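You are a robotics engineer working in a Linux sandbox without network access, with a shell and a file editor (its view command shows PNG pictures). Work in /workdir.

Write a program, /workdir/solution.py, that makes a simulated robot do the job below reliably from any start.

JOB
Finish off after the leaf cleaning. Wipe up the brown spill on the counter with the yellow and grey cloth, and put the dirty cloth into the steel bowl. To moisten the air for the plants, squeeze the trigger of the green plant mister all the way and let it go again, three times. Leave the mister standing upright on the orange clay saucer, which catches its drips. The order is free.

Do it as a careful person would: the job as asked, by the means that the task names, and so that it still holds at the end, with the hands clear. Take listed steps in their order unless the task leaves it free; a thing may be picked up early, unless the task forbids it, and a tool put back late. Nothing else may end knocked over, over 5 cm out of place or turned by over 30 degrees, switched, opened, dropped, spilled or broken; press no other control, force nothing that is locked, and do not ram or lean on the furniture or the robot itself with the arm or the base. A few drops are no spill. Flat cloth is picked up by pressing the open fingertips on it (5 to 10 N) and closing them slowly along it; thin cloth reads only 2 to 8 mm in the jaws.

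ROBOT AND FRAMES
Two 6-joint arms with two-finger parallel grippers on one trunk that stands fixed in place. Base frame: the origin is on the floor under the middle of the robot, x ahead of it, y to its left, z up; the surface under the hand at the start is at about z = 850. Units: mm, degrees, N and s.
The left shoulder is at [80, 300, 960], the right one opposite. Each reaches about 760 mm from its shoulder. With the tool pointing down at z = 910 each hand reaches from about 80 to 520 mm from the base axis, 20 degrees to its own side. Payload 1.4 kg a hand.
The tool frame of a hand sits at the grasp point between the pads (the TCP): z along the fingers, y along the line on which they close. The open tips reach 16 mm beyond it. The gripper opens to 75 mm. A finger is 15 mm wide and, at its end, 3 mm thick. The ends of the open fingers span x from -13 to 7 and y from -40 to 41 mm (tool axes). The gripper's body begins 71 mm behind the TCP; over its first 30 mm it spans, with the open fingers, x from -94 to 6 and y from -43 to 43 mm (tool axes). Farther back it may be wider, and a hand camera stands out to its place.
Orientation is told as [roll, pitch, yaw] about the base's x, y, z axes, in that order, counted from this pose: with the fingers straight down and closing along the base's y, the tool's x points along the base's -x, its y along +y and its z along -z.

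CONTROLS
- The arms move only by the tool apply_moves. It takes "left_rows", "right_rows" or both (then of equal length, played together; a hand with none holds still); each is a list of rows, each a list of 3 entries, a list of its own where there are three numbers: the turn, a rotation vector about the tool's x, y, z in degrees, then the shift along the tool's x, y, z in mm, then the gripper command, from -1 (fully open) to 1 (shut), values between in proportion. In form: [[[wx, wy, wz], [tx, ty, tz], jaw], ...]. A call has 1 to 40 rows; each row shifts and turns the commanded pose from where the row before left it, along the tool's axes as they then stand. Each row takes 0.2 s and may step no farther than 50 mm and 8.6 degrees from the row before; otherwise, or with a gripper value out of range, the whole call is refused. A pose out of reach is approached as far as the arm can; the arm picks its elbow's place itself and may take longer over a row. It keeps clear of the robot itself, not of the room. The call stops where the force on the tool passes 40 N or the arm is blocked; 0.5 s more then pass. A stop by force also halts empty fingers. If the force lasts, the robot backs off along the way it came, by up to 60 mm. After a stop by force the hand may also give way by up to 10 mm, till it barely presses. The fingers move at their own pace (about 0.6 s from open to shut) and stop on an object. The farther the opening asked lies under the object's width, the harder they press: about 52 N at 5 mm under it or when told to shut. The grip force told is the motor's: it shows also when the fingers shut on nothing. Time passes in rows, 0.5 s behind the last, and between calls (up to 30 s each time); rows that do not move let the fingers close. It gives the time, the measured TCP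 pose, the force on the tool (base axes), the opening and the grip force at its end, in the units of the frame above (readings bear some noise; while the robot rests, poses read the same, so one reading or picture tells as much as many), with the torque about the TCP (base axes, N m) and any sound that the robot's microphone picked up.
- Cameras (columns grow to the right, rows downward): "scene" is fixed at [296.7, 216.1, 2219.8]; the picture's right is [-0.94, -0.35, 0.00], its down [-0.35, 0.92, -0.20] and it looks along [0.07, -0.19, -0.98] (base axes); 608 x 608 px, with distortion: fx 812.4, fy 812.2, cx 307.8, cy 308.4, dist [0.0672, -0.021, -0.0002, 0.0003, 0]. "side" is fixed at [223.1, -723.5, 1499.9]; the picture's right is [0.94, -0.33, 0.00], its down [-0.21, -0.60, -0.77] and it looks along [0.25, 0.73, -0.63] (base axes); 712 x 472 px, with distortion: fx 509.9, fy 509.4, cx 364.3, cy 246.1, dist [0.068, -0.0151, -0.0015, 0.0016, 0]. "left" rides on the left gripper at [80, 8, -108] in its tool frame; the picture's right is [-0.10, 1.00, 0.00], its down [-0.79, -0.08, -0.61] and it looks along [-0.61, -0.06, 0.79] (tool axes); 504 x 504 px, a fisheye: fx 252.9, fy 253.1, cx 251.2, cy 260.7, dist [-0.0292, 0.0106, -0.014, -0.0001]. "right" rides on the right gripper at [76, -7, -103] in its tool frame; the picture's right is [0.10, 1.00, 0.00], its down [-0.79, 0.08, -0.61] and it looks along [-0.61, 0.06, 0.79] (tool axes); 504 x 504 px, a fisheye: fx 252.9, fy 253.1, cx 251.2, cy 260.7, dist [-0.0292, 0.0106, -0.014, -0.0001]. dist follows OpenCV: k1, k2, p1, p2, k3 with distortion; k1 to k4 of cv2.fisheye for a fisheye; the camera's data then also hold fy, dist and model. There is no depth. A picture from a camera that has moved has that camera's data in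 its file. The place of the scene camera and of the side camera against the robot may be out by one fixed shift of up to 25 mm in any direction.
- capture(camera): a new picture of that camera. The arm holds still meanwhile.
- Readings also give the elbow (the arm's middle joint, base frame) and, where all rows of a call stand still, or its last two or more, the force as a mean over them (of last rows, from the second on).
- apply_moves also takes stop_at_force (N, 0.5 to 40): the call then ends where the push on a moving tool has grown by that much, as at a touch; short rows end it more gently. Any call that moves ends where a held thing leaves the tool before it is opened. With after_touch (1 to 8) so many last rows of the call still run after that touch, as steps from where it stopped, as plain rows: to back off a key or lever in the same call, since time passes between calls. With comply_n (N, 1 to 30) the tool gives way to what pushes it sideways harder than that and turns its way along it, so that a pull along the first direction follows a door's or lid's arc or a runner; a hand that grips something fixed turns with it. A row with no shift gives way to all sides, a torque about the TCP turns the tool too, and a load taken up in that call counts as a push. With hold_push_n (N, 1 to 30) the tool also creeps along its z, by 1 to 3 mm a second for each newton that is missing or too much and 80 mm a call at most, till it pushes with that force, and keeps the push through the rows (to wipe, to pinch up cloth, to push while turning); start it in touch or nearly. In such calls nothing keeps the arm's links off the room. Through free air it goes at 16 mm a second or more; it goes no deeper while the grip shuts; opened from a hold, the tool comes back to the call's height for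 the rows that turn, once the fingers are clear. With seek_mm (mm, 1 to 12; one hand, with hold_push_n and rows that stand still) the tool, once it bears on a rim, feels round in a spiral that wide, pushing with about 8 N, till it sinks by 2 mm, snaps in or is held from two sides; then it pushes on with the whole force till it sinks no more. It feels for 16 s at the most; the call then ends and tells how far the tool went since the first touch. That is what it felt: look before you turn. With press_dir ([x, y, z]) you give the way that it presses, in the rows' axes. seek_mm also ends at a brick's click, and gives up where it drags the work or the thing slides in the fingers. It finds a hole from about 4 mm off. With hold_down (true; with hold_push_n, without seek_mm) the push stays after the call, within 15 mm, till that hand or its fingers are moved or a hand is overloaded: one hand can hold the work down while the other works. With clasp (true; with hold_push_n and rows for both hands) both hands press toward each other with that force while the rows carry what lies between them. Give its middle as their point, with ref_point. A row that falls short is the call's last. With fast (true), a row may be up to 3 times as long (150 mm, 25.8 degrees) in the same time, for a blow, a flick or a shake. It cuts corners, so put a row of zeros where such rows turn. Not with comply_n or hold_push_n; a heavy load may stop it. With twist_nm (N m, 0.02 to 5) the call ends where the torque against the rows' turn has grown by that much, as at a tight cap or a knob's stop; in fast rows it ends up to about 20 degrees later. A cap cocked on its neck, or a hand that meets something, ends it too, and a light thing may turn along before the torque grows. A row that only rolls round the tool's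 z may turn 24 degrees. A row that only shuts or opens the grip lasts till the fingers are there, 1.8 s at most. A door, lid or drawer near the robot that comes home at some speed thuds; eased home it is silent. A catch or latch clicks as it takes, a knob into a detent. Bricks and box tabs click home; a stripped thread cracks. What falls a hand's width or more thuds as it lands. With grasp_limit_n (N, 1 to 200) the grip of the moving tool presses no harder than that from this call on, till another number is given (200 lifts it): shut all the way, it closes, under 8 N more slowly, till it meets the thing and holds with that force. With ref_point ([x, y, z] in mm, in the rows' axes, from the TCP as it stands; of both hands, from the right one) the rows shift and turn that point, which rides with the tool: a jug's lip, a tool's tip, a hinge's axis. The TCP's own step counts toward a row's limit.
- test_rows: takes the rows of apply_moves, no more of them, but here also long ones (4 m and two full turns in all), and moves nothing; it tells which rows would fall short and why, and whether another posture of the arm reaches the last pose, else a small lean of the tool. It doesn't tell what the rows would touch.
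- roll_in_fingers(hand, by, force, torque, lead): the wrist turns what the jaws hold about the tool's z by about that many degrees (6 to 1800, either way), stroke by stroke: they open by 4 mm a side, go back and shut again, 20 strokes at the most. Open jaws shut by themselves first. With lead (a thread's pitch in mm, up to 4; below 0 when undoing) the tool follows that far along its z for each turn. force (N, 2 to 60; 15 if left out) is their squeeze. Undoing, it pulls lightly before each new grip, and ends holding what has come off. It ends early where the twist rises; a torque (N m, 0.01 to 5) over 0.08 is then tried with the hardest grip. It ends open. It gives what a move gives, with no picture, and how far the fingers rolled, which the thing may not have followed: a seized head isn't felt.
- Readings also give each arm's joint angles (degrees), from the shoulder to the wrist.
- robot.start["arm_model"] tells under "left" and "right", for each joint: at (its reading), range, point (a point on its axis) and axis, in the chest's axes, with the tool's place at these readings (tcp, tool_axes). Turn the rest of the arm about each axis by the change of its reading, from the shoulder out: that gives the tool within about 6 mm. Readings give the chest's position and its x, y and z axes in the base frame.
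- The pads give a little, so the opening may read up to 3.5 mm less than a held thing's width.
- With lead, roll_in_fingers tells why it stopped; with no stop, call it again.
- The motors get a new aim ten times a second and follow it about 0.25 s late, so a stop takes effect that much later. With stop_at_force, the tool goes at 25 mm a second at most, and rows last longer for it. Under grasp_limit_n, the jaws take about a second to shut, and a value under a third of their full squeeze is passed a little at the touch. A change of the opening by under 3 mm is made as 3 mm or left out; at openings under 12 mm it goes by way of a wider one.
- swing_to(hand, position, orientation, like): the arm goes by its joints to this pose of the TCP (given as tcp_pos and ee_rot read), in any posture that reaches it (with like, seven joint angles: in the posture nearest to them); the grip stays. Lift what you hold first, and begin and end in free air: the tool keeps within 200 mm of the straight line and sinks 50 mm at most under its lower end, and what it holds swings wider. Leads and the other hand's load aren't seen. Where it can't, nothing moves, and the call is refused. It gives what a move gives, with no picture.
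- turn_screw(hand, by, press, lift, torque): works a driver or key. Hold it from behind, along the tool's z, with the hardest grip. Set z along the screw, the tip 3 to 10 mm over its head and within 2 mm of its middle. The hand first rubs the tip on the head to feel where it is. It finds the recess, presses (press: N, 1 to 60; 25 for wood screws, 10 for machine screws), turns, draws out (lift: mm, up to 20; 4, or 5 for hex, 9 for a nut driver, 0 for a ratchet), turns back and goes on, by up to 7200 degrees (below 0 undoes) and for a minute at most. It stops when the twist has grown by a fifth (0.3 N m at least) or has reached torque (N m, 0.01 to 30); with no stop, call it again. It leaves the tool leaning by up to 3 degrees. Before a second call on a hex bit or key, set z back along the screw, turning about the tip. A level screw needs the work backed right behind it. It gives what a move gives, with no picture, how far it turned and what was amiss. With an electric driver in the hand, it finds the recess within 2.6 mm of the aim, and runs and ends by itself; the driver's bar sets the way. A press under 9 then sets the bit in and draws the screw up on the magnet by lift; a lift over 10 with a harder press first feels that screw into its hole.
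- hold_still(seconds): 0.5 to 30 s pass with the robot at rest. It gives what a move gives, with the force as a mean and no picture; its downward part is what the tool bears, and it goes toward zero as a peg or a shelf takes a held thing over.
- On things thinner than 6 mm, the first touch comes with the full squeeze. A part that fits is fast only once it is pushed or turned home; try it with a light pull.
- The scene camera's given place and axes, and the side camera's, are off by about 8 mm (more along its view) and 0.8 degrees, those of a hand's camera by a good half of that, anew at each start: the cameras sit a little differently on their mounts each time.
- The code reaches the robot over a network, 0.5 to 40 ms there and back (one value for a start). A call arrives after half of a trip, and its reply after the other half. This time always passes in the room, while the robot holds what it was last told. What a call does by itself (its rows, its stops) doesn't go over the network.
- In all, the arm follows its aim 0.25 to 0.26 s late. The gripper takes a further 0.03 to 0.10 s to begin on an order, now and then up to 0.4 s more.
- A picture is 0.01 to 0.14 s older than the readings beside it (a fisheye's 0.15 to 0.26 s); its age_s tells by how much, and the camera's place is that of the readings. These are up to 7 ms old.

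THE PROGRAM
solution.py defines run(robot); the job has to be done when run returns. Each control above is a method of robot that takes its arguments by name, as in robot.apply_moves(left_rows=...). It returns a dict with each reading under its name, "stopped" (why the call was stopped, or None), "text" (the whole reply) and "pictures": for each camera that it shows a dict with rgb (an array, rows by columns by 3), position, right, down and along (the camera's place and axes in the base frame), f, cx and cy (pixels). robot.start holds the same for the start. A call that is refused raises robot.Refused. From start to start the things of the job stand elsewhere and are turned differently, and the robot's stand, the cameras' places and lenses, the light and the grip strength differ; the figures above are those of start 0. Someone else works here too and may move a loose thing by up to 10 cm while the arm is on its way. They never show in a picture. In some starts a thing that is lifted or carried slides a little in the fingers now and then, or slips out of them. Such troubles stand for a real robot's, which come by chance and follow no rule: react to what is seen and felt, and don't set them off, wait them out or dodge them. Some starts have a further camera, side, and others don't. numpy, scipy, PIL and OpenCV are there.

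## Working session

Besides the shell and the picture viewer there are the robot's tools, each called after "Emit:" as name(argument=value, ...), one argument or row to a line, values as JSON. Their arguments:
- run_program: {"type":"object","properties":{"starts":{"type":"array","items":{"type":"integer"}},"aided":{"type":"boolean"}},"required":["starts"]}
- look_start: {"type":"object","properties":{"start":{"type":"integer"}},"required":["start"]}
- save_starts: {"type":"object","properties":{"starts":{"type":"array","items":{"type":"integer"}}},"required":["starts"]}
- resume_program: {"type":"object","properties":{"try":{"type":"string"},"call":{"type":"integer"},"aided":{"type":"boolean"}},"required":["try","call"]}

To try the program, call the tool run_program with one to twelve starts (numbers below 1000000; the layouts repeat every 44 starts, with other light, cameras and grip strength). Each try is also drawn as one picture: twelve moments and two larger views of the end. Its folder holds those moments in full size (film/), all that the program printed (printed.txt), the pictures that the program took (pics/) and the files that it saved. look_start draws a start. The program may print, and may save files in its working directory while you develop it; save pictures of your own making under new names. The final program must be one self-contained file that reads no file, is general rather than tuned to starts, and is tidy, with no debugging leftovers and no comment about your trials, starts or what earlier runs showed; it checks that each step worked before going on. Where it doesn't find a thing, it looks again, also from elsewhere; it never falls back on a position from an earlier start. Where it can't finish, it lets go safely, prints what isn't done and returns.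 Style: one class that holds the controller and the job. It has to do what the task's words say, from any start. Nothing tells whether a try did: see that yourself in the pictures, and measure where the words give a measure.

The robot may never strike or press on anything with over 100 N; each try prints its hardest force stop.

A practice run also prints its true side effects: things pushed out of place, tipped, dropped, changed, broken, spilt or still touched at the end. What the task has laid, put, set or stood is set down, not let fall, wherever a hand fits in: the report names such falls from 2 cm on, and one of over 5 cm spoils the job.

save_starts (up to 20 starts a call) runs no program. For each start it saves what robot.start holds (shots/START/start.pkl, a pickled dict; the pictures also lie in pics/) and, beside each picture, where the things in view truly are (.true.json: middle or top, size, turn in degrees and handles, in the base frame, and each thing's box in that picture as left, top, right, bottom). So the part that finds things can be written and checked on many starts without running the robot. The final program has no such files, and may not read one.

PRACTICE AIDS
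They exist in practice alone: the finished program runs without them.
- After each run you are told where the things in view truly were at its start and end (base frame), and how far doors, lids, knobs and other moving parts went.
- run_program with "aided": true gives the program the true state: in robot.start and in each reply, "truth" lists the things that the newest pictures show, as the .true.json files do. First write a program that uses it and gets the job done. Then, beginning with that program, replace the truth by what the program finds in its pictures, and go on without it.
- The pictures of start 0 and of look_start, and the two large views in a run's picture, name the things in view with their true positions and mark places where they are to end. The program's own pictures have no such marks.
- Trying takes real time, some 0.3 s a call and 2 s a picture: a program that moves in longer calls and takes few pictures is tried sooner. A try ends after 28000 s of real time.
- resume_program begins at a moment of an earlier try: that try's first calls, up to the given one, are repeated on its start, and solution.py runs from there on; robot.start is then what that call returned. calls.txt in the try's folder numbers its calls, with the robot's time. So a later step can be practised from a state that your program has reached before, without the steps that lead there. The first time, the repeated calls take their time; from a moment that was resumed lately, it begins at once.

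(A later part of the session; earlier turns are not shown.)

```bash
cd /workdir && cat src/50_arm.py src/80_job.py src/90_run.py
```

```text
    # ------------------------------------------------------------ the arm's shape

    def joints(self, hand, pose):
        """A point on each joint's axis and the axes for one tool pose or many, and about how many mm are to spare."""
        position, axes = pose
        ahead = axes[..., 2]
        wrist = position - axes @ WRIST_TO_TCP
        outward = self.unit((wrist - self.base[hand]) * LEVEL)
        side = np.cross(UP, outward)
        link = self.unit(ahead - side * self.dot(ahead, side))
        shoulder, bend = self.base[hand] + SHOULDER_OFFSET * outward, wrist - WRIST_LINK * link
        line = self.unit(bend - shoulder)
        span = self.dot(bend - shoulder, line)
        part = (UPPER_ARM ** 2 - FOREARM ** 2 + span ** 2) / (2 * span)
        elbow = shoulder + part * line + np.sqrt(np.maximum(UPPER_ARM ** 2 - part ** 2, 0)) * np.cross(line, side)
        forearm = self.unit(bend - elbow)
        nod = np.degrees(np.arctan2(self.dot(np.cross(forearm, link), side), self.dot(forearm, link))) - 13.8
        sway = np.degrees(np.arcsin(np.clip(self.dot(ahead, side), -1, 1)))
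        roll = np.degrees(np.arctan2(self.dot(axes[..., 0], side), self.dot(axes[..., 1], side)))
        slack = UPPER_ARM + FOREARM - span
        spare = np.min([slack, 3 * slack - 11, self.dot(bend - shoulder, outward) - 20, span - 150,
                        2 * (88 - abs(nod)), 2 * (80 - abs(sway)), 2 * (115 - abs(roll))], axis=0)
        return (np.array(np.broadcast_arrays(self.base[hand], shoulder, elbow, bend, wrist, wrist)),
                np.array(np.broadcast_arrays(UP, side, side, side, np.cross(link, side), ahead)), spare[..., 0])

    def jacobian(self, hand, pose):
        """The tool's shift (mm) and turn (radians) for a radian of each joint."""
        points, axes, _ = self.joints(hand, pose)
        return np.hstack([np.cross(axes, pose[0] - points), axes]).T

    def joint_way(self, hand, start, goal):
        """How far each joint turns between two poses near each other."""
        twist = np.r_[goal[0] - start[0], np.radians(self.turn_vector(goal[1] @ start[1].T))]
        weights = np.array([1, 1, 1, 200, 200, 200])
        jacobian = self.jacobian(hand, goal) * weights[:, None]
        return np.linalg.solve(jacobian.T @ jacobian + 400 * np.eye(6), jacobian.T @ (twist * weights))

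    @staticmethod
    def from_post(points, foot, radius, height):
        """Distances from an upright cylinder."""
        beside = np.linalg.norm((points - foot)[..., :2], axis=-1) - radius
        beyond = points[..., 2] - foot[2] - height
        return np.hypot(np.maximum(beside, 0), np.maximum(beyond, 0)) + np.minimum(np.maximum(beside, beyond), 0)

    def from_bowl(self, points):
        """Distances from the bowl's wall."""
        radius, height = np.linalg.norm((points - self.bowl)[..., :2], axis=-1), points[..., 2] - COUNTER - BOWL_HEIGHT
        return np.where(height > 0, np.hypot(radius - BOWL_RADIUS, height),
                        abs(np.hypot(radius, 0.95 * height) - BOWL_RADIUS))

    def from_mister(self, points):
        """Distances from the mister's bottle and from the box round its head and trigger."""
        foot, axes = self.mister
        beyond = abs((points - foot) @ axes - [8, 0, 180]) - [50, 15, 45]
        head = np.linalg.norm(np.maximum(beyond, 0), axis=-1) + np.minimum(beyond.max(-1), 0)
        return np.minimum(head, self.from_post(points, foot, BOTTLE_RADIUS, 130))

    def from_leaves(self, points):
        cells = (points[..., :2] - PLAN[0, 0]) / PLAN_STEP
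        beyond = abs(points[..., 2] - COUNTER - LEAF_HEIGHT) - LEAF_SPREAD
        return np.hypot(self.sample(self.leaves, cells[..., ::-1]), np.maximum(beyond, 0))

    def stretch(self, start, end, shares):
        """Positions and axes at these shares of the straight way between two poses."""
        return (start[0] + np.outer(shares, end[0] - start[0]),
                self.turn(np.outer(shares, self.turn_vector(end[1] @ start[1].T))) @ start[1])

    def between(self, poses, step, turn=7.0):
        """Poses along the straight lines through the given ones, without the first."""
        filled = []
        for start, end in zip(poses, poses[1:]):
            angle = np.linalg.norm(self.turn_vector(end[1] @ start[1].T))
            count = int(np.ceil(max(1, np.linalg.norm(end[0] - start[0]) / step, angle / turn)))
            filled += zip(*self.stretch(start, end, np.arange(1, count + 1) / count))
        return filled

    def trace(self, poses):
        """Positions and axes close together along a path."""
        pieces = [self.stretch(start, end, np.linspace(0, 1, 13)) for start, end in zip(poses, poses[1:] or poses)]
        return tuple(np.concatenate(part) for part in zip(*pieces))

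    def room(self, hand, path, with_mister=True, dip=0.0):
        """At each pose of a traced path, how far the arm keeps from its limits and, sunk by dip, from everything."""
        positions, axes = path
        joints, spare = self.joints(hand, path)[0], self.joints(hand, self.as_read(hand, path))[2]
        shares = np.linspace(0, 1, 9)[1:, None, None]
        points = np.concatenate([*(a + shares * (b - a) for a, b in zip(joints[1:4], joints[2:5])),
                                 positions + np.einsum('pij,bj->bpi', axes, HAND_BALLS[:, :3])]) - dip * UP
        over_counter = (points[..., 0] > 250) & (np.linalg.norm(points - positions, axis=-1) > 75)
        gaps = [np.where(over_counter, points[..., 2] - COUNTER, 500)]
        if self.bowl is not None:
            gaps.append(self.from_bowl(points))
        if self.saucer is not None:
            gaps.append(self.from_post(points, self.saucer, SAUCER_RADIUS, SAUCER_HEIGHT))
        if self.leaves is not None:
            gaps.append(self.from_leaves(points))
        if self.mister is not None and with_mister:
            gaps.append(self.from_mister(points))
        gaps = np.min(gaps, axis=0) - np.r_[ARM_RADII, HAND_BALLS[:, 3]][:, None]
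        return np.minimum(gaps.min(0), 10 + 2 * spare)

    def ease(self, hand, poses, with_mister=True, enough=30):
        """The least room along a path, in mm up to enough."""
        return min(enough, self.room(hand, self.trace(poses), with_mister).min())

    @staticmethod
    def way_cost(positions, room, per_mm):
        """A smooth cost for a path's length and for each stretch of it with less than about 30 mm of room."""
        lengths = np.linalg.norm(np.gradient(positions, axis=0), axis=1)
        return 6 * np.logaddexp.reduce(np.r_[-5, np.log((1 + lengths) / 350) - room / 6]) + per_mm * lengths.sum()

    # ------------------------------------------------------------------- moving

    def read_pose(self, hand):
        return self.readings[hand + '_tcp_pos'] + self.offset[hand], self.attitude(*self.readings[hand + '_ee_rot'])

    def as_read(self, hand, pose, sign=1):
        """What the hand reads at one true pose or many; with a sign of -1, the other way round."""
        position, axes = pose
        pitch, roll = sign * self.slant[hand]
        side = np.cross(UP, self.unit((position - axes @ WRIST_TO_TCP - self.base[hand]) * LEVEL))
        return position, self.turn(pitch * side) @ axes @ self.turn(roll * UP)

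    def pose(self, hand):
        return self.as_read(hand, self.read_pose(hand), -1)

    def lag(self, hand):
        return np.linalg.norm(self.command[hand][0] - self.pose(hand)[0])

    def send(self, hand, commands, openings):
        rows = [[self.turn_vector(axes.T @ next_axes).tolist(), (axes.T @ (next_position - position)).tolist(),
                 float(np.clip(1 - 2 * opening / FULL_OPENING, -1, 1))]
                for (position, axes), (next_position, next_axes), opening
                in zip([self.command[hand], *commands], commands, openings)]
        reply = self.robot.apply_moves(**{hand + '_rows': rows})
        self.readings.update(reply)
        self.command[hand], self.opening[hand] = commands[-1], openings[-1]
        return reply

    def play(self, hand, commands, openings=None):
        """Send the hand through these commanded poses, a row each; returns the last reply."""
        openings = [self.opening[hand]] * len(commands) if openings is None else openings
        for first in range(0, len(commands), 40):
            reply = self.send(hand, commands[first:first + 40], openings[first:first + 40])
            if reply['stopped'] or 'out of reach' in reply['text']:
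                self.stay(hand)
                break
        return reply

    def stay(self, hand):
        """Command a hand to where it has come to rest, since rows that fell short leave its command unknown."""
        self.trim[hand][:] = 0
        carrying = self.load[hand] == MISTER_WEIGHT and self.gripping(hand)
        if carrying:
            self.carry_height = CARRY_HEIGHT + STOP_DIP
        for load in (MISTER_WEIGHT * carrying, 0.0):
            self.load[hand] = load
            position, axes = self.command[hand] = self.aim(hand, self.reachable(hand, self.pose(hand)))
            orientation = Rotation.from_matrix(axes @ self.attitude(0, 0, 0)).as_euler('xyz', degrees=True)
            self.readings.update(self.robot.swing_to(hand=hand, position=(position - self.offset[hand]).tolist(),
                                                     orientation=orientation.tolist(),
                                                     like=self.readings[hand + '_joint angles']))
            if not self.readings['stopped']:
                return

    def aim(self, hand, pose, sliding=np.zeros(6)):
        """The command that brings the soft arm to a pose, against its load and its joints' friction."""
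        position, tool = pose = self.as_read(hand, pose)
        points, axes, _ = self.joints(hand, pose)
        angles = self.trim[hand] + self.load[hand] * SOFTNESS * self.jacobian(hand, pose)[2] + STICKING * sliding
        for point, axis, angle in zip(points[::-1], axes[::-1], angles[::-1]):
            spin = self.turn(np.degrees(angle) * axis)
            position, tool = point + spin @ (position - point), spin @ tool
        return position, tool

    def reachable(self, hand, pose, slack=2.5):
        """The pose, drawn in as far as it takes to leave the arm that many mm short of straight."""
        points, _, _ = self.joints(hand, self.as_read(hand, pose))
        span = points[3] - points[1]
        return pose[0] - max(0, np.linalg.norm(span) + slack - UPPER_ARM - FOREARM) * self.unit(span), pose[1]

    def move(self, hand, *poses, step=40):
        """Take the hand along straight lines through the poses; tells whether it went unhindered."""
        start = self.pose(hand)
        path = [start, *(self.reachable(hand, pose) for pose in self.between([start, *poses], 60, 20))]
        sliding = np.clip(self.joint_way(hand, path[-2], path[-1]) / np.radians(0.15), -1, 1)
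        commands = [*(self.aim(hand, pose) for pose in path[1:-1]), self.aim(hand, path[-1], sliding)]
        return not self.play(hand, self.between([self.command[hand], *commands], step))['stopped']

    def learn_trim(self, hand, pose):
        """Correct the next commands for how far the hand has come to rest from this pose."""
        rest = self.joint_way(hand, self.pose(hand), self.reachable(hand, pose))
        self.trim[hand] += 0.7 * rest / max(1, abs(rest).max() / 0.025)

    def settle(self, hand, pose, within, tries, step):
        """Move to a pose and correct what is left."""
        pose = self.reachable(hand, pose)
        for _ in range(tries):
            if not self.move(hand, pose, step=step) or np.linalg.norm(self.pose(hand)[0] - pose[0]) < within:
                return
            self.learn_trim(hand, pose)
            if self.lag(hand) > LONGEST_LAG:
                return

    def set_opening(self, hand, opening, rows=1, rest=0):
        """Open or shut the fingers on the spot; tells whether that went unhindered."""
        openings = [*np.linspace(self.opening[hand], opening, rows + 1)[1:], *[opening] * rest]
        return not self.play(hand, [self.command[hand]] * len(openings), openings)['stopped']

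    def tool_pose(self, position, tilt, yaw):
        """The tool leaning by tilt from straight down, its fingers pointing toward yaw."""
        return np.array(position, float), self.attitude(0, -tilt, yaw)

    @staticmethod
    def yaw_of(axes):
        return np.degrees(np.arctan2(-axes[0, 1], axes[1, 1]))

    @staticmethod
    def tilt_of(axes):
        return np.degrees(np.arccos(np.clip(-axes[2, 2], -1, 1)))

    def bearing(self, hand, place):
        return np.degrees(np.arctan2(*(place[:2] - self.base[hand][:2])[::-1]))

    def parking(self, hand):
        yaw = 15 if hand == LEFT else -40
        place = self.base[hand] + self.turn(yaw * UP) @ [260, 0, 0]
        return self.tool_pose([*place[:2], COUNTER + 230], 50, yaw)

    def follow(self, hand, way, step=40):
        """Go along a way leg by leg, with a look after each; tells whether nothing came between."""
        poses = self.between([self.pose(hand), *way], step, 15)
        for leg in np.array_split(np.arange(len(poses)), np.ceil(len(poses) / 6)):
            if not self.move(hand, *(poses[i] for i in leg), step=step) or self.things_moved():
                return False
            if self.load[hand] and self.pose(hand)[0][2] < poses[leg[-1]][0][2]:
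                self.learn_trim(hand, poses[leg[-1]])
        return True

    def clear_way(self, hand, goal):
        """Poses that take the empty hand to a goal, clear of things, or None."""
        def above(pose, height, back):
            yaw, tilt = self.yaw_of(pose[1]), self.tilt_of(pose[1])
            place = pose[0] - self.turn(yaw * UP) @ [back, 0, 0]
            place[2] = max(place[2], COUNTER + height)
            return self.reachable(hand, self.tool_pose(place, np.clip(tilt, 0.7 * height - 85, 70), yaw), EASY_SLACK)

        start = self.pose(hand)
        ways = [[goal]] + [[above(start, height, leave), above(goal, height, arrive), goal]
                           for height, leave, arrive in itertools.product((150, 210, 270), (0, 60), (0, 60))]
        ways += [[above(goal, height, arrive), goal] for height in (150, 210, 270) for arrive in (0, 60)]

        def cost(way):
            path = self.trace([start, *way])
            return self.way_cost(path[0], self.room(hand, path), 0.005)

        way = min(ways, key=cost)
        if self.ease(hand, [start, *way]) < min(5, self.ease(hand, [start]), self.ease(hand, [goal])) - 8:
            return None
        self.trim[hand][:] = 0
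        return way

    def travel(self, hand, goal):
        way = self.clear_way(hand, goal)
        if way is None:
            raise RuntimeError(f'the {hand} hand has no clear way')
        if not self.move(hand, *way):
            raise RuntimeError(f'the {hand} hand met something on its way')

    def park(self, hand):
        position, axes = self.pose(hand)
        if np.linalg.norm(position - self.parking(hand)[0]) > 25:
            if position[2] < COUNTER + 100:
                raised = self.tool_pose([*position[:2], COUNTER + 150], max(self.tilt_of(axes), 12), self.yaw_of(axes))
                self.move(hand, raised, step=25)
            self.travel(hand, self.parking(hand))

    def shift_frame(self, hand, shift):
        """Learn that the hand is that far from where it was thought; the other counts as alike till it is known."""
        self.placed.add(hand)
        for each in HANDS:
            if each == hand or each not in self.placed:
                self.offset[each] = self.offset[each] + shift
                self.base[each] = self.base[each] + shift
                self.command[each] = (self.command[each][0] + shift, self.command[each][1])

    @staticmethod
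    def other(hand):
        return RIGHT if hand == LEFT else LEFT

    def bowl_hand(self):
        """The hand on the bowl's side, which puts the cloth away; the other one has more room for the rest."""
        return min(HANDS, key=lambda hand: np.linalg.norm(self.bowl - self.base[hand]))

    # ------------------------------------------------------------------ looking

    def look(self, camera):
        if camera in HANDS:
            # A hand's picture is older than its readings, so the arm has to be at rest for a while.
            self.readings.update(self.robot.hold_still(seconds=0.5))
        return self.take_in(camera, self.robot.capture(camera=camera))

    def take_in(self, camera, reply):
        """A camera's picture from a reply, placed in the frame that things are kept in."""
        pic = dict(reply['pictures'][camera])
        pic['position'] = np.array(pic['position'], float)
        if camera in HANDS:
            pic['position'] += self.offset[camera]
            self.correct_mount(camera, pic)
        return pic

    def views(self):
        """Pictures of the counter, from ever more places."""
        yield self.look('scene')
        for hand in HANDS:
            self.park(hand)
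        yield self.look('scene')
        if 'side' in self.robot.start['pictures']:
            yield self.look('side')
        for hand, yaw in ((LEFT, -30), (RIGHT, 30)):
            self.travel(hand, self.tool_pose(self.base[hand] + self.turn(yaw * UP) @ [330, 0, 220], 50, yaw))
            pic = self.look(hand)
            self.park(hand)
            yield pic

    def refresh(self, pic, *names):
        """Update those of these things that the picture shows; returns the others."""
        missing = []
        for name in names:
            found = getattr(self, 'find_' + name)(pic)
            if found is None:
                missing.append(name)
            else:
                setattr(self, name, found)
        return missing

    def survey(self, *names):
        """Find these things anew, and on the way whatever else stands about."""
        for pic in self.views():
            if pic.get('model') != 'fisheye':
                self.refresh(pic, *{'bowl', 'saucer', 'mister'}.difference(names))
            names = self.refresh(pic, *names)
            if not names:
                return
        raise RuntimeError('could not find the ' + ' and the '.join(names))

    def things_moved(self):
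        """Look from above; tells whether the bowl, the saucer or the standing mister is somewhere else now."""
        def places():
            return [self.bowl, self.saucer, None if self.mister is None else self.collar(self.mister)]

        before, mister = places(), self.mister
        self.refresh(self.look('scene'), 'bowl', 'saucer', *(['mister'] if self.hold is None else []))
        shifts = [0 if old is None else np.linalg.norm(new - old) for old, new in zip(before, places())]
        note('   shifts', np.round(shifts))
        if mister is not None and shifts[2] < 15:
            self.mister = mister
        return max(shifts) >= 15

    def correct_mount(self, hand, pic):
        """Place a hand's camera by the open fingers that it sees."""
        position, axes = self.read_pose(hand)
        camera_axes = np.array([pic['right'], pic['down'], pic['along']]).T
        self.mount.setdefault(hand, (axes.T @ (pic['position'] - position), axes.T @ camera_axes))
        fingers, block = self.finger_parts(FULL_OPENING)
        layers = [(-pic['rgb'].mean(2), fingers), (None, block)]
        for shift in itertools.product((0, -8, 8), repeat=2):
            if self.mount_share[hand] > 0.95 or self.readings[hand + '_opening'] < FULL_OPENING - 1.5:
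                break
            (origin, seen), share = self.fit_model(pic, layers, (position + camera_axes[:, :2] @ shift, axes),
                                                   [4, 4, 4, 0.4, 0.4, 0.4], [12, 6, 3, 2])
            if share > max(0.6, self.mount_share[hand]):
                self.mount[hand] = (seen.T @ (pic['position'] - origin), seen.T @ camera_axes)
                self.mount_share[hand] = share
        position, axes = self.pose(hand)
        pic['position'] = position + axes @ self.mount[hand][0]
        pic['right'], pic['down'], pic['along'] = (axes @ self.mount[hand][1]).T
    # ------------------------------------------------------------------ the job

    def free_hands(self):
        """Put down whatever is held, and take the hands away."""
        for hand in HANDS:
            if self.hold is not None and self.gripping(hand):
                self.stand_aside(hand)
                self.let_go_mister(hand)
            self.load[hand] = 0.0
            self.set_opening(hand, FULL_OPENING, rows=4)
            self.park(hand)

    def attempt(self, step):
        """Do one step, beginning anew where it fails; returns what kept it from being done, or None."""
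        for _ in range(2):
            try:
                return step()
            except (RuntimeError, ValueError, self.robot.Refused) as trouble:
                reason = str(trouble)
            try:
                self.free_hands()
            except (RuntimeError, ValueError, self.robot.Refused):
                pass
        return reason

    def finish(self):
        for hand in HANDS:
            self.take_in(hand, self.robot.start)
        self.refresh(self.look('scene'), 'spill', 'cloth', 'mister', 'leaves')
        steps = [('misting', self.mist), ('mister on the saucer', self.place_mister),
                 ('wiping', self.wipe), ('cloth in the bowl', self.stow_cloth)]
        # The mister's steps come up again at the end, in case they failed or no longer hold.
        troubles = {name: self.attempt(step) for name, step in steps + steps[:2]}
        for name, trouble in troubles.items():
            if trouble:
                print(f'Not done: {name} ({trouble})')


def run(robot):
    LeafCareFinish(robot).finish()
```

```bash
cd /workdir && cat src/60_mister.py
```

```text
    # --------------------------------------------------------------- the mister

    def search_mister(self, pic, green):
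        """Roughly where a hand's camera shows the mister, some way from its last known place."""
        body, label, _ = self.mister_parts()
        evidence = np.clip(green / np.percentile(pic['rgb'][..., 1], 80) / 0.06 - 1.3, -1, 1).astype(np.float32)
        layers = [(None, label), (evidence, body)]
        foot, axes = self.mister
        ahead = self.unit((foot - pic['position']) * LEVEL)
        ways = np.array([np.cross(UP, ahead), UP])
        for reach, depths in ((70, (-40, -20, 0, 20, 40)), (12, (-10, 0, 10))):
            matches = [self.match_model(pic, layers, (foot + depth * ahead, axes), ways, reach) for depth in depths]
            foot = max(matches, key=lambda match: match[0])[2][0]
        return foot

    def sight_mister(self, hand):
        """The mister's pose as the hand's camera shows it near its last known place, or None."""
        pic = self.look(hand)
        green = self.greenness(pic['rgb'])
        body, label, head = self.mister_parts()
        position, axes = self.pose(hand)
        hidden = [part @ axes.T + position for part in sum(self.finger_parts(self.readings[hand + '_opening']), [])]
        middle = np.array([0, 0, 150.0])
        layers = [(green, [part - middle for part in body]), (None, [part - middle for part in label + head])]
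        foot, stand = self.mister
        guesses = [self.mister, (foot, self.turn(-self.lean(self.mister)) @ stand)]
        guesses += [(foot + 205 * (stand - swung)[:, 2], swung)
                    for swung in self.turn(np.outer([-5, -10, 7], stand[:, 1])) @ stand]
        guesses += [(foot + 12 * way, stand) for way in np.vstack([axes.T, -axes.T])]
        if np.linalg.norm(self.collar(self.mister) - position) > 80:
            guesses.insert(0, (self.search_mister(pic, green), stand))
        fits = []
        for foot, stand in guesses:
            fits.append(self.fit_model(pic, layers, (foot + stand @ middle, stand),
                                       [15, 15, 15, 5, 5, 3], [16, 10, 6, 3, 2], hidden))
            if fits[-1][1] > 0.85:
                break
        (origin, axes), share = max(fits, key=lambda fit: fit[1])
        self.dbg = (pic, share, 0, (origin - axes @ middle, axes), hidden)
        return (origin - axes @ middle, axes) if share > 0.6 and axes[2, 2] > 0.92 else None

    def grip_on(self, mister, yaw, place, back=0.0):
        """Tool pose for a grip from the side at this yaw against the mister, or that far before it."""
        foot, axes = mister
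        forward, height, rise = place
        tool = axes @ self.attitude(0, -90 - rise, yaw)
        return foot + axes @ ([forward, 0, height] - self.turn(yaw * UP) @ [back, 0, 0]) - tool @ EDGE_POINT, tool

    def grip_room(self, hand, mister, yaw, place, back=STAND_OFF):
        return self.ease(hand, [self.grip_on(mister, yaw, place, each) for each in (back, 0)], with_mister=False)

    def choose_grip(self, hand, mister, place):
        """The merit and the yaw against the mister of this hand's best grip."""
        return max((self.grip_room(hand, mister, side + skew, place) - 0.7 * abs(skew), side + skew)
                   for side in (-90, 90) for skew in (-12, -6, 0, 6, 12))

    @staticmethod
    def collar(mister):
        return mister[0] + 160 * mister[1][:, 2]

    @staticmethod
    def lean(mister):
        """The turn by which the mister is out of upright, as a rotation vector in degrees."""
        return np.degrees(np.cross(UP, mister[1][:, 2]))

    def straighten(self, hand, seen):
        """Learn the hand's slant from the mister, seen standing upright; returns that as it would be seen now."""
        position, axes = self.pose(hand)
        ways = np.array([self.joints(hand, (position, axes))[1][1], axes[:, 2]]) * LEVEL
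        self.slant[hand] += np.linalg.solve(ways @ ways.T + 0.03 * np.eye(2), ways @ self.lean(seen))
        spin = self.pose(hand)[1] @ axes.T
        note('   slant', self.slant[hand])
        return position + spin @ (seen[0] - position), spin @ seen[1]

    def adopt(self, hand, seen):
        """Set the hand's frame by the mister, which it sees where it is known to stand."""
        shift = self.collar(self.mister) - self.collar(seen)
        self.shift_frame(hand, shift)
        self.mister = seen[0] + shift, seen[1]

    def approach_mister(self, hand, yaw, place, opening, daring):
        """Bring the fingers to just before the mister; tells whether it was found there, with the room foreseen.

        daring: by how many mm more than usual the room may turn out less.
        """
        self.opening[hand] = FULL_OPENING
        least_room = min(self.grip_room(hand, self.mister, yaw, place) - 6, 14) - daring
        way = self.clear_way(hand, self.grip_on(self.mister, yaw, place, STAND_OFF))
        if way is None:
            raise RuntimeError(f'the {hand} hand has no clear way to the mister')
        if not self.follow(hand, way):
            return False
        seen = self.sight_mister(hand)
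        if seen is None or np.linalg.norm(self.collar(seen) - self.collar(self.mister)) > 70:
            return False
        self.adopt(hand, self.straighten(hand, seen))
        self.opening[hand] = opening
        for back in (62, 32):
            if self.grip_room(hand, self.mister, yaw, place, back) < least_room:
                return False
            self.settle(hand, self.grip_on(self.mister, yaw, place, back), within=2.5, tries=3, step=20)
            seen = self.sight_mister(hand)
            if seen is None or np.linalg.norm(self.collar(seen) - self.collar(self.mister)) > 18:
                return False
            self.adopt(hand, self.straighten(hand, seen))
        return not self.things_moved()

    def enclose_mister(self, hand, yaw, place):
        """Set the fingers on both sides of the collar, their sloping upper edge at the height of the trigger's knee."""
        for attempt in range(6):
            position = self.pose(hand)[0]
            goal = self.grip_on(self.mister, yaw, place)
            sink, aside, deeper = (position - goal[0]) @ goal[1]
            too_high = EDGE_SLOPE * deeper - sink
            if abs(aside) < 3.5 and abs(sink) < 5 and abs(deeper) < 6 and abs(too_high) < 2 + 0.3 * attempt:
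                return True
            if deeper < -15:
                self.settle(hand, self.grip_on(self.mister, yaw, place, 12), within=2, tries=3, step=10)
            self.settle(hand, goal, within=1.5, tries=2, step=8)
            seen = self.sight_mister(hand)
            if (seen is None or np.linalg.norm(self.collar(seen) - self.collar(self.mister)) > 8
                    or np.linalg.norm(self.lean(seen)) > 4):
                return False
            self.adopt(hand, seen)
        return False

    def withdraw(self, hand):
        """Draw the fingers back from the mister and raise them, as far from it as the things behind the hand allow."""
        pose = position, axes = self.pose(hand)
        ahead = self.unit(axes[:, 2] * LEVEL)
        lead = (self.collar(self.mister) - position) @ ahead - 40 * abs(self.mister[1][:, 0] @ ahead)
        ways = [(gap, self.way_out(hand, pose, lead + 14 - gap, tilt))
                for gap, tilt in itertools.product((38, 30, 22, 14, 8), (90, 110))]
        _, way = max(ways, key=lambda way: min(way[0], 10 + self.ease(hand, way[1], with_mister=False)))
        note('   way out', _, round(lead), round(self.tilt_of(way[-1][1])), self.room(hand, self.trace([pose, *way]), False)[::3].round())
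        self.move(hand, *way, self.reachable(hand, (way[-1][0] + 55 * UP, way[-1][1]), EASY_SLACK), step=15)

    def way_out(self, hand, pose, lead, tilt=110):
        """Poses that lead back and up from the mister's collar, which is by lead farther ahead than in a grip."""
        position, axes = pose
        ahead = self.unit(axes[:, 2] * LEVEL)
        raised = self.turn(min(0, self.tilt_of(axes) - tilt) * axes[:, 1]) @ axes
        return [self.reachable(hand, (position - max(0, back - lead) * ahead + rise * UP, tool), EASY_SLACK)
                for back, rise, tool in ((12, 0, axes), (42, 22, axes), (50, 100, raised))]

    def squeeze(self, hand):
        """Pull the trigger and let it go; tells whether it went all the way."""
        position, axes = self.command[hand]
        # The hand follows the trigger, so that the bottle stays where it stands. It also rises a little,
        # since fingers that sink below the trigger's knee tip the bottle.
        commands = [(position + share * (2 * UP - 7 * self.mister[1][:, 0]), axes) for share in np.linspace(0, 1, 5)]
        openings = np.linspace(FULL_OPENING, 30, 5)
        shut, back = [1, 2, 3, 4, 4, 4, 4, 4], [3, 2, 1, 0, 0, 0, 0]
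        reply = self.play(hand, [commands[i] for i in shut], openings[shut])
        note('   squeezed', reply[hand + '_opening'], reply[hand + '_gripper_force'])
        self.play(hand, [commands[i] for i in back], openings[back])
        return 'click' in reply['text'] or (44 < reply[hand + '_opening'] < 53 and reply[hand + '_gripper_force'] > 15)

    def await_mister(self, hand, yaw):
        """Keep the fingers round where the mister will stand till it neither rocks nor leans; tells if it stands."""
        for _ in range(6):
            seen = self.sight_mister(hand)
            if seen is not None and np.linalg.norm(self.lean(seen)) < 2.5:
                self.mister = seen
                return True
            if seen is not None:
                self.mister = np.r_[seen[0][:2], self.mister[0][2]], self.turn(-self.lean(seen)) @ seen[1]
                self.settle(hand, self.grip_on(self.mister, yaw, TRIGGER_GRIP), within=2, tries=2, step=4)
            self.robot.hold_still(seconds=1.5)
        return False

    def mist(self):
        for attempt in range(8):
            if self.squeezes == SQUEEZES:
                return
            self.survey('mister', 'bowl')
            grips = {each: self.choose_grip(each, self.mister, TRIGGER_GRIP) for each in HANDS}
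            hand = max(HANDS, key=lambda each: grips[each][0] - 15 * (each == self.bowl_hand()))
            merit, yaw = grips[hand]
            if merit < -20:
                raise RuntimeError('the trigger is out of reach')
            self.park(self.other(hand))
            if not self.approach_mister(hand, yaw, TRIGGER_GRIP, FULL_OPENING, 5 * attempt):
                self.back_away(hand)
                continue
            while self.squeezes < SQUEEZES:
                squeezed = self.enclose_mister(hand, yaw, TRIGGER_GRIP) and self.squeeze(hand)
                self.squeezes += squeezed
                if not (self.await_mister(hand, yaw) and squeezed):
                    break
            self.withdraw(hand)
        if self.squeezes < SQUEEZES:
            raise RuntimeError(f'the trigger was squeezed only {self.squeezes} times')

    def back_away(self, hand):
        if np.linalg.norm(self.pose(hand)[0] - self.collar(self.mister)) < 90:
            self.withdraw(hand)

    def held_at(self, hold, foot, yaw, lean=0):
        """Tool pose that has the held mister with its foot there; hold is its pose in the tool frame."""
        tool = self.attitude(0, -90, yaw)
        tipped = self.turn(-lean * tool[:, 1])
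        tool = tipped @ self.turn(np.degrees(np.cross(tool @ hold[1][:, 2], UP))) @ tool
        return foot + 160 * tipped[:, 2] + 33 * np.sin(np.radians(lean)) * UP - tool @ self.collar(hold), tool

    def planned_hold(self, yaw, place):
        position, axes = self.grip_on((np.zeros(3), np.eye(3)), yaw, place)
        return -position @ axes, axes.T

    def stance_pose(self, hand, hold, spot, stance, height=0.0):
        """Tool pose with the mister on or over a spot; a stance is a yaw, how far short of the spot, and a lean."""
        yaw, short, lean = stance
        return self.held_at(hold, spot - short * self.unit((spot - self.base[hand]) * LEVEL) + height * UP, yaw, lean)

    def over_spot(self, hand, hold, spot, stance):
        pose = self.stance_pose(hand, hold, spot, stance, COUNTER + self.carry_height - spot[2])
        return self.reachable(hand, pose, EASY_SLACK)

    def stance_merit(self, hand, hold, spot, stance):
        over, down = self.over_spot(hand, hold, spot, stance), self.stance_pose(hand, hold, spot, stance)
        way_out = self.way_out(hand, down, 160 * np.sin(np.radians(stance[2])))
        room = self.ease(hand, [over, down, *way_out], with_mister=False, enough=27)
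        return room - 0.4 * stance[1] - 0.7 * stance[2] - 0.03 * abs(stance[0])

    def stances(self, hand, hold, spot):
        """Merits and stances with which the held mister can be stood on a spot and let go, best first."""
        choices = [max((self.stance_merit(hand, hold, spot, (yaw, *stretch)), (yaw, *stretch))
                       for yaw in yaws for stretch in STRETCHES)
                   for yaws in self.bearing(hand, spot) + np.arange(-70, 71, 10).reshape(5, 3)]
        return [choice for choice in sorted(choices, reverse=True) if choice[0] >= max(choices)[0] - 12]

    def adjusted_stance(self, hand, spot, stance):
        """This stance, or another at its yaw that serves much better."""
        return max(((stance[0], *stretch) for stretch in STRETCHES),
                   key=lambda each: self.stance_merit(hand, self.hold, spot, each) + 5 * (each == stance))

    def carry_way(self, hand, hold, spot, stances):
        """The stance and the poses of the best way to over this spot, no higher than the bowl makes it."""
        start = self.pose(hand)
        first = np.r_[(start[0] + start[1] @ self.collar(hold))[:2], 0, self.yaw_of(start[1]), 0]
        scale = np.array([20, 20, 20, 10, 5])

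        def poses(values, end):
            return [*(self.held_at(hold, [x, y, COUNTER + height], yaw, lean)
                      for x, y, height, yaw, lean in values.reshape(3, 5) * scale), end]

        def cost(values, end):
            positions, axes = self.trace([start, *poses(values, end)])
            bottle = positions + axes @ (hold[0] + 100 * hold[1][:, 2])
            room = np.minimum(self.from_post(bottle, self.bowl, BOWL_RADIUS, 200) - BOTTLE_RADIUS,
                              self.room(hand, (positions, axes), with_mister=False, dip=LOADED_DIP))
            _, _, heights, yaws, leans = (values.reshape(3, 5) * scale).T
            turning = (np.diff(np.r_[first[3], yaws]) ** 2).sum()
            return self.way_cost(positions, room, 0.01) + 0.012 * heights.sum() + 0.04 * leans.sum() + 0.001 * turning

        lowest = self.carry_height + LOADED_DIP / 2
        bounds = np.array([(300, 900), (-500, 300), (lowest, 130), (-90, 90), (0, 14)]) / scale[:, None]
        ways = []
        for (merit, stance), height in itertools.product(stances[:3], (lowest, 115)):
            end = self.over_spot(hand, hold, spot, stance)
            guess = first + np.outer([0.1, 0.5, 0.9], np.r_[spot[:2], 0, stance[0], stance[2]] - first)
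            guess[:, 2] = height
            best = optimize.minimize(cost, (guess / scale).ravel(), (end,), 'L-BFGS-B', bounds=np.tile(bounds, (3, 1)),
                                     options={'maxiter': 15, 'eps': 0.02})
            ways.append((merit - best.fun, stance, poses(best.x, end)))
        return max(ways, key=lambda way: way[0])[1:]

    def gripping(self, hand):
        return 17 < self.readings[hand + '_opening'] < 34

    def follow_hold(self, hand):
        if self.hold is not None:
            position, axes = self.pose(hand)
            self.mister = position + axes @ self.hold[0], axes @ self.hold[1]

    def check_hold(self, hand):
        """Look how the mister sits in the fingers now; tells whether it was seen."""
        self.follow_hold(hand)
        seen = self.sight_mister(hand)
        if seen is not None:
            position, axes = self.pose(hand)
            self.mister, self.hold = seen, (axes.T @ (seen[0] - position), axes.T @ seen[1])
        return seen is not None

    def bear(self, hand, weight, pose, step=12):
        self.load[hand] = weight
        return self.move(hand, pose, step=step)

    def grip_mister(self, hand):
        """Shut the fingers on the collar; tells whether the mister is held."""
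        self.set_opening(hand, 0, rows=5, rest=3)
        if not (self.gripping(hand) and self.check_hold(hand)):
            return False
        self.mister = self.straighten(hand, self.mister)
        return True

    def hoist(self, hand):
        """See to it that the arm bears the held mister well over the counter; tells whether it does."""
        for _ in range(5):
            position, axes = self.pose(hand)
            height = (position + axes @ self.hold[0])[2] - COUNTER
            if not self.gripping(hand) or (self.load[hand] and height > CARRY_HEIGHT / 2):
                return self.gripping(hand)
            # One steady move: an arm that trails this far counts as blocked if it pauses before the load comes free.
            goal = position + max(self.carry_height + 5 - height, 15) * UP, axes
            if self.bear(hand, MISTER_WEIGHT, goal, step=9):
                note('   hoisted', self.pose(hand)[0] - goal[0], 'lag', round(self.lag(hand)))
                self.learn_trim(hand, goal)
        return False

    def stand_mister(self, hand, goal):
        """Lower the mister till something bears it; tells whether that was at the height it should be."""
        self.settle(hand, (goal[0] + 8 * UP, goal[1]), within=3, tries=2, step=14)
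        self.trim[hand][:] = 0
        self.bear(hand, 0.0, goal, step=7)
        note('   too high by', self.pose(hand)[0] - goal[0])
        return self.pose(hand)[0][2] < goal[0][2] + 13

    def let_go_mister(self, hand):
        """Open the fingers, shift them till the mister neither leans nor hangs on them, and draw them back."""
        self.trim[hand][:] = 0
        self.bear(hand, 0.0, self.pose(hand), step=8)
        self.follow_hold(hand)
        self.hold = None
        self.set_opening(hand, self.readings[hand + '_opening'] - 5)
        self.set_opening(hand, COLLAR_OPENING, rows=4, rest=2)
        for _ in range(8):
            self.mister = self.sight_mister(hand) or self.mister
            self.place_from_above(hand)
            position, axes = self.pose(hand)
            sink, aside, deeper = EDGE_POINT - (self.mister[0] + 167 * self.mister[1][:, 2] - position) @ axes
            too_high = EDGE_SLOPE * deeper - sink
            if deeper < -25 or (too_high < 4.5 and abs(aside) < 4.5):
                break
            place = position - aside * axes[:, 1] - max(0, too_high) * UP
            poses = [(place, self.turn(dip * axes[:, 1]) @ axes) for dip in (0, 4, 8, 12)]
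            self.settle(hand, max(poses, key=lambda pose: self.ease(hand, [pose], with_mister=False, enough=15)),
                        within=2.5, tries=2, step=8)
        self.withdraw(hand)

    def spoilt_hold(self, hand, first_hold, spot):
        """Whether the mister has slid in the fingers so far that a new grip serves much better at this spot."""
        if np.linalg.norm(self.collar(self.hold) - self.collar(first_hold)) < 7:
            return False
        merit, first_merit = (self.stances(hand, hold, spot)[0][0] for hold in (self.hold, first_hold))
        return merit < min(first_merit - 10, 0)

    def carry_mister(self, hand, first_hold, staging=None):
        """Carry the held mister to the saucer, or to a staging spot and its stance, and stand it there."""
        stance = None
        for _ in range(12):
            if not self.hoist(hand):
                break
            self.check_hold(hand)
            self.place_from_above(hand)
            spot = self.saucer + SAUCER_FLOOR * UP
            if staging is None and first_hold is not None and self.spoilt_hold(hand, first_hold, spot):
                staging, stance = self.staging_place(hand, self.hold, hand), None
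            spot = spot if staging is None else staging[0]
            if stance is None or np.linalg.norm((self.mister[0] - spot)[:2]) > 50:
                stances = self.stances(hand, self.hold, spot) if staging is None else [(30, staging[1])]
                note('   stances', [(round(m), np.round(s)) for m, s in stances])
                stance, way = self.carry_way(hand, self.hold, spot, stances)
                self.follow(hand, way, step=20)
                continue
            if staging is None:
                stance = self.adjusted_stance(hand, spot, stance)
            over = self.over_spot(hand, self.hold, spot, stance)
            distance = np.linalg.norm((over[0] - self.pose(hand)[0])[:2])
            note('   over', np.round(stance), round(self.stance_merit(hand, self.hold, spot, stance)), self.pose(hand)[0] - over[0], round(distance), 'lag', round(self.lag(hand)))
            if distance > (6 if self.lag(hand) < LONGEST_LAG else 10):
                self.settle(hand, over, within=3, tries=3, step=20)
            elif self.stand_mister(hand, self.stance_pose(hand, self.hold, spot, stance)):
                return
        if self.gripping(hand):
            self.stand_aside(hand)

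    def stand_aside(self, hand):
        """Stand the held mister on the counter where it is, or beside the saucer toward the middle of the counter."""
        def room(spot):
            return min(self.ease(hand, [self.held_at(self.hold, spot, yaw)], with_mister=False),
                       np.linalg.norm(spot - self.bowl) - BOWL_RADIUS - 40)

        position, axes = self.pose(hand)
        foot, yaw = (position + axes @ self.collar(self.hold)) * LEVEL + COUNTER * UP, self.yaw_of(axes)
        if np.linalg.norm(foot - self.saucer) < SAUCER_RADIUS + 50:
            angles = np.copysign(np.arange(60, 181, 20), -self.saucer[1])
            foot = max((self.saucer + self.turn(angle * UP) @ [SAUCER_RADIUS + 50, 0, 0] for angle in angles), key=room)
            self.bear(hand, MISTER_WEIGHT, self.held_at(self.hold, foot + self.carry_height * UP, yaw))
        self.stand_mister(hand, self.held_at(self.hold, foot, yaw))

    def place_from_above(self, hand):
        """Look from above for the saucer and the bowl, and set the hand's frame by the mister's head over it."""
        pic = self.look('scene')
        self.refresh(pic, 'saucer', 'bowl')
        _, share, pose = self.match_mister(pic, self.mister, 18, head_only=True)
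        note('   head', '%.2f' % share, pose[0] - self.mister[0])
        if share > 0.5:
            self.shift_frame(hand, pose[0] - self.mister[0])
            self.mister = pose

    def staging_place(self, hand, hold, taker):
        """A spot and a stance where this hand can stand the mister so that the taker gets a good grip on it."""
        choices = []
        for x, y, yaw in itertools.product(range(590, 750, 30), range(-120, 130, 30), range(-30, 31, 15)):
            foot = np.array([x, y, COUNTER])
            gaps = [np.linalg.norm(foot - self.saucer) - SAUCER_RADIUS, np.linalg.norm(foot - self.bowl) - BOWL_RADIUS]
            if self.cloth is not None:
                gaps.append(np.linalg.norm(self.cloth - foot[:2], axis=1).min() - 25)
            if self.spill is not None:
                gaps.append(np.linalg.norm(PLAN[self.spill] - foot[:2], axis=1).min())
            pose = self.held_at(hold, foot, yaw)
            merit = min(min(gaps) - 40, 2 * self.joints(hand, self.as_read(hand, pose))[2])
            if merit > 10:
                merit = min(merit, self.ease(hand, [pose, *self.way_out(hand, pose, 0)], with_mister=False),
                            *(self.choose_grip(taker, (foot, pose[1] @ hold[1]), place)[0] for place in COLLAR_GRIPS))
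                way = np.linalg.norm((foot - self.mister[0])[:2])
                choices.append((merit - 0.02 * way - 0.05 * abs(yaw), foot, (yaw, 0, 0)))
        if not choices:
            raise RuntimeError('there is no place to hand the mister over')
        return max(choices, key=lambda choice: choice[0])[1:]

    def on_saucer(self):
        return np.linalg.norm((self.mister[0] - self.saucer)[:2]) < 27

    def leaving_merit(self, hand, yaw, place):
        """How well the mister can be left on the saucer from this grip."""
        return self.stances(hand, self.planned_hold(yaw, place), self.saucer + SAUCER_FLOOR * UP)[0][0]

    def plan_placing(self, daring):
        """The next grip on the collar: its hand, yaw and place, and its staging if the other hand is to take over."""
        plans = []
        for hand, place in itertools.product(HANDS, COLLAR_GRIPS):
            taking, yaw = self.choose_grip(hand, self.mister, place)
            helping, helper_yaw = self.choose_grip(self.other(hand), self.mister, COLLAR_GRIPS[0])
            leaving = self.leaving_merit(hand, yaw, place)
            note('   plan', hand, np.round([taking, helping, leaving]))
            plans += [(leaving + min(taking, 25), False, hand, yaw, place),
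                      (leaving + min(helping, 25) - 3 - daring, True, self.other(hand), helper_yaw, COLLAR_GRIPS[0])]
        merit, staged, hand, yaw, place = max(plans)
        if merit < -70:
            raise RuntimeError('the mister or the saucer is out of reach')
        staging = self.staging_place(hand, self.planned_hold(yaw, place), self.other(hand)) if staged else None
        return hand, yaw, place, staging

    def place_mister(self):
        for attempt in range(10):
            self.survey('mister', 'saucer', 'bowl')
            if self.on_saucer():
                return
            self.refresh(self.look('scene'), 'cloth', 'spill')
            hand, yaw, place, staging = self.plan_placing(4 * attempt)
            self.park(self.other(hand))
            if not self.approach_mister(hand, yaw, place, COLLAR_OPENING, 4 * attempt):
                self.back_away(hand)
                continue
            if staging is None:
                place = max(COLLAR_GRIPS, key=lambda each: self.leaving_merit(hand, yaw, each)
                            + min(self.grip_room(hand, self.mister, yaw, each, 32), 25))
                note('   place', place)
            if self.enclose_mister(hand, yaw, place) and self.grip_mister(hand):
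                self.carry_mister(hand, self.planned_hold(yaw, place) if attempt < 5 else None, staging)
            self.let_go_mister(hand)
            self.park(hand)
        raise RuntimeError('the mister is not on the saucer')
```

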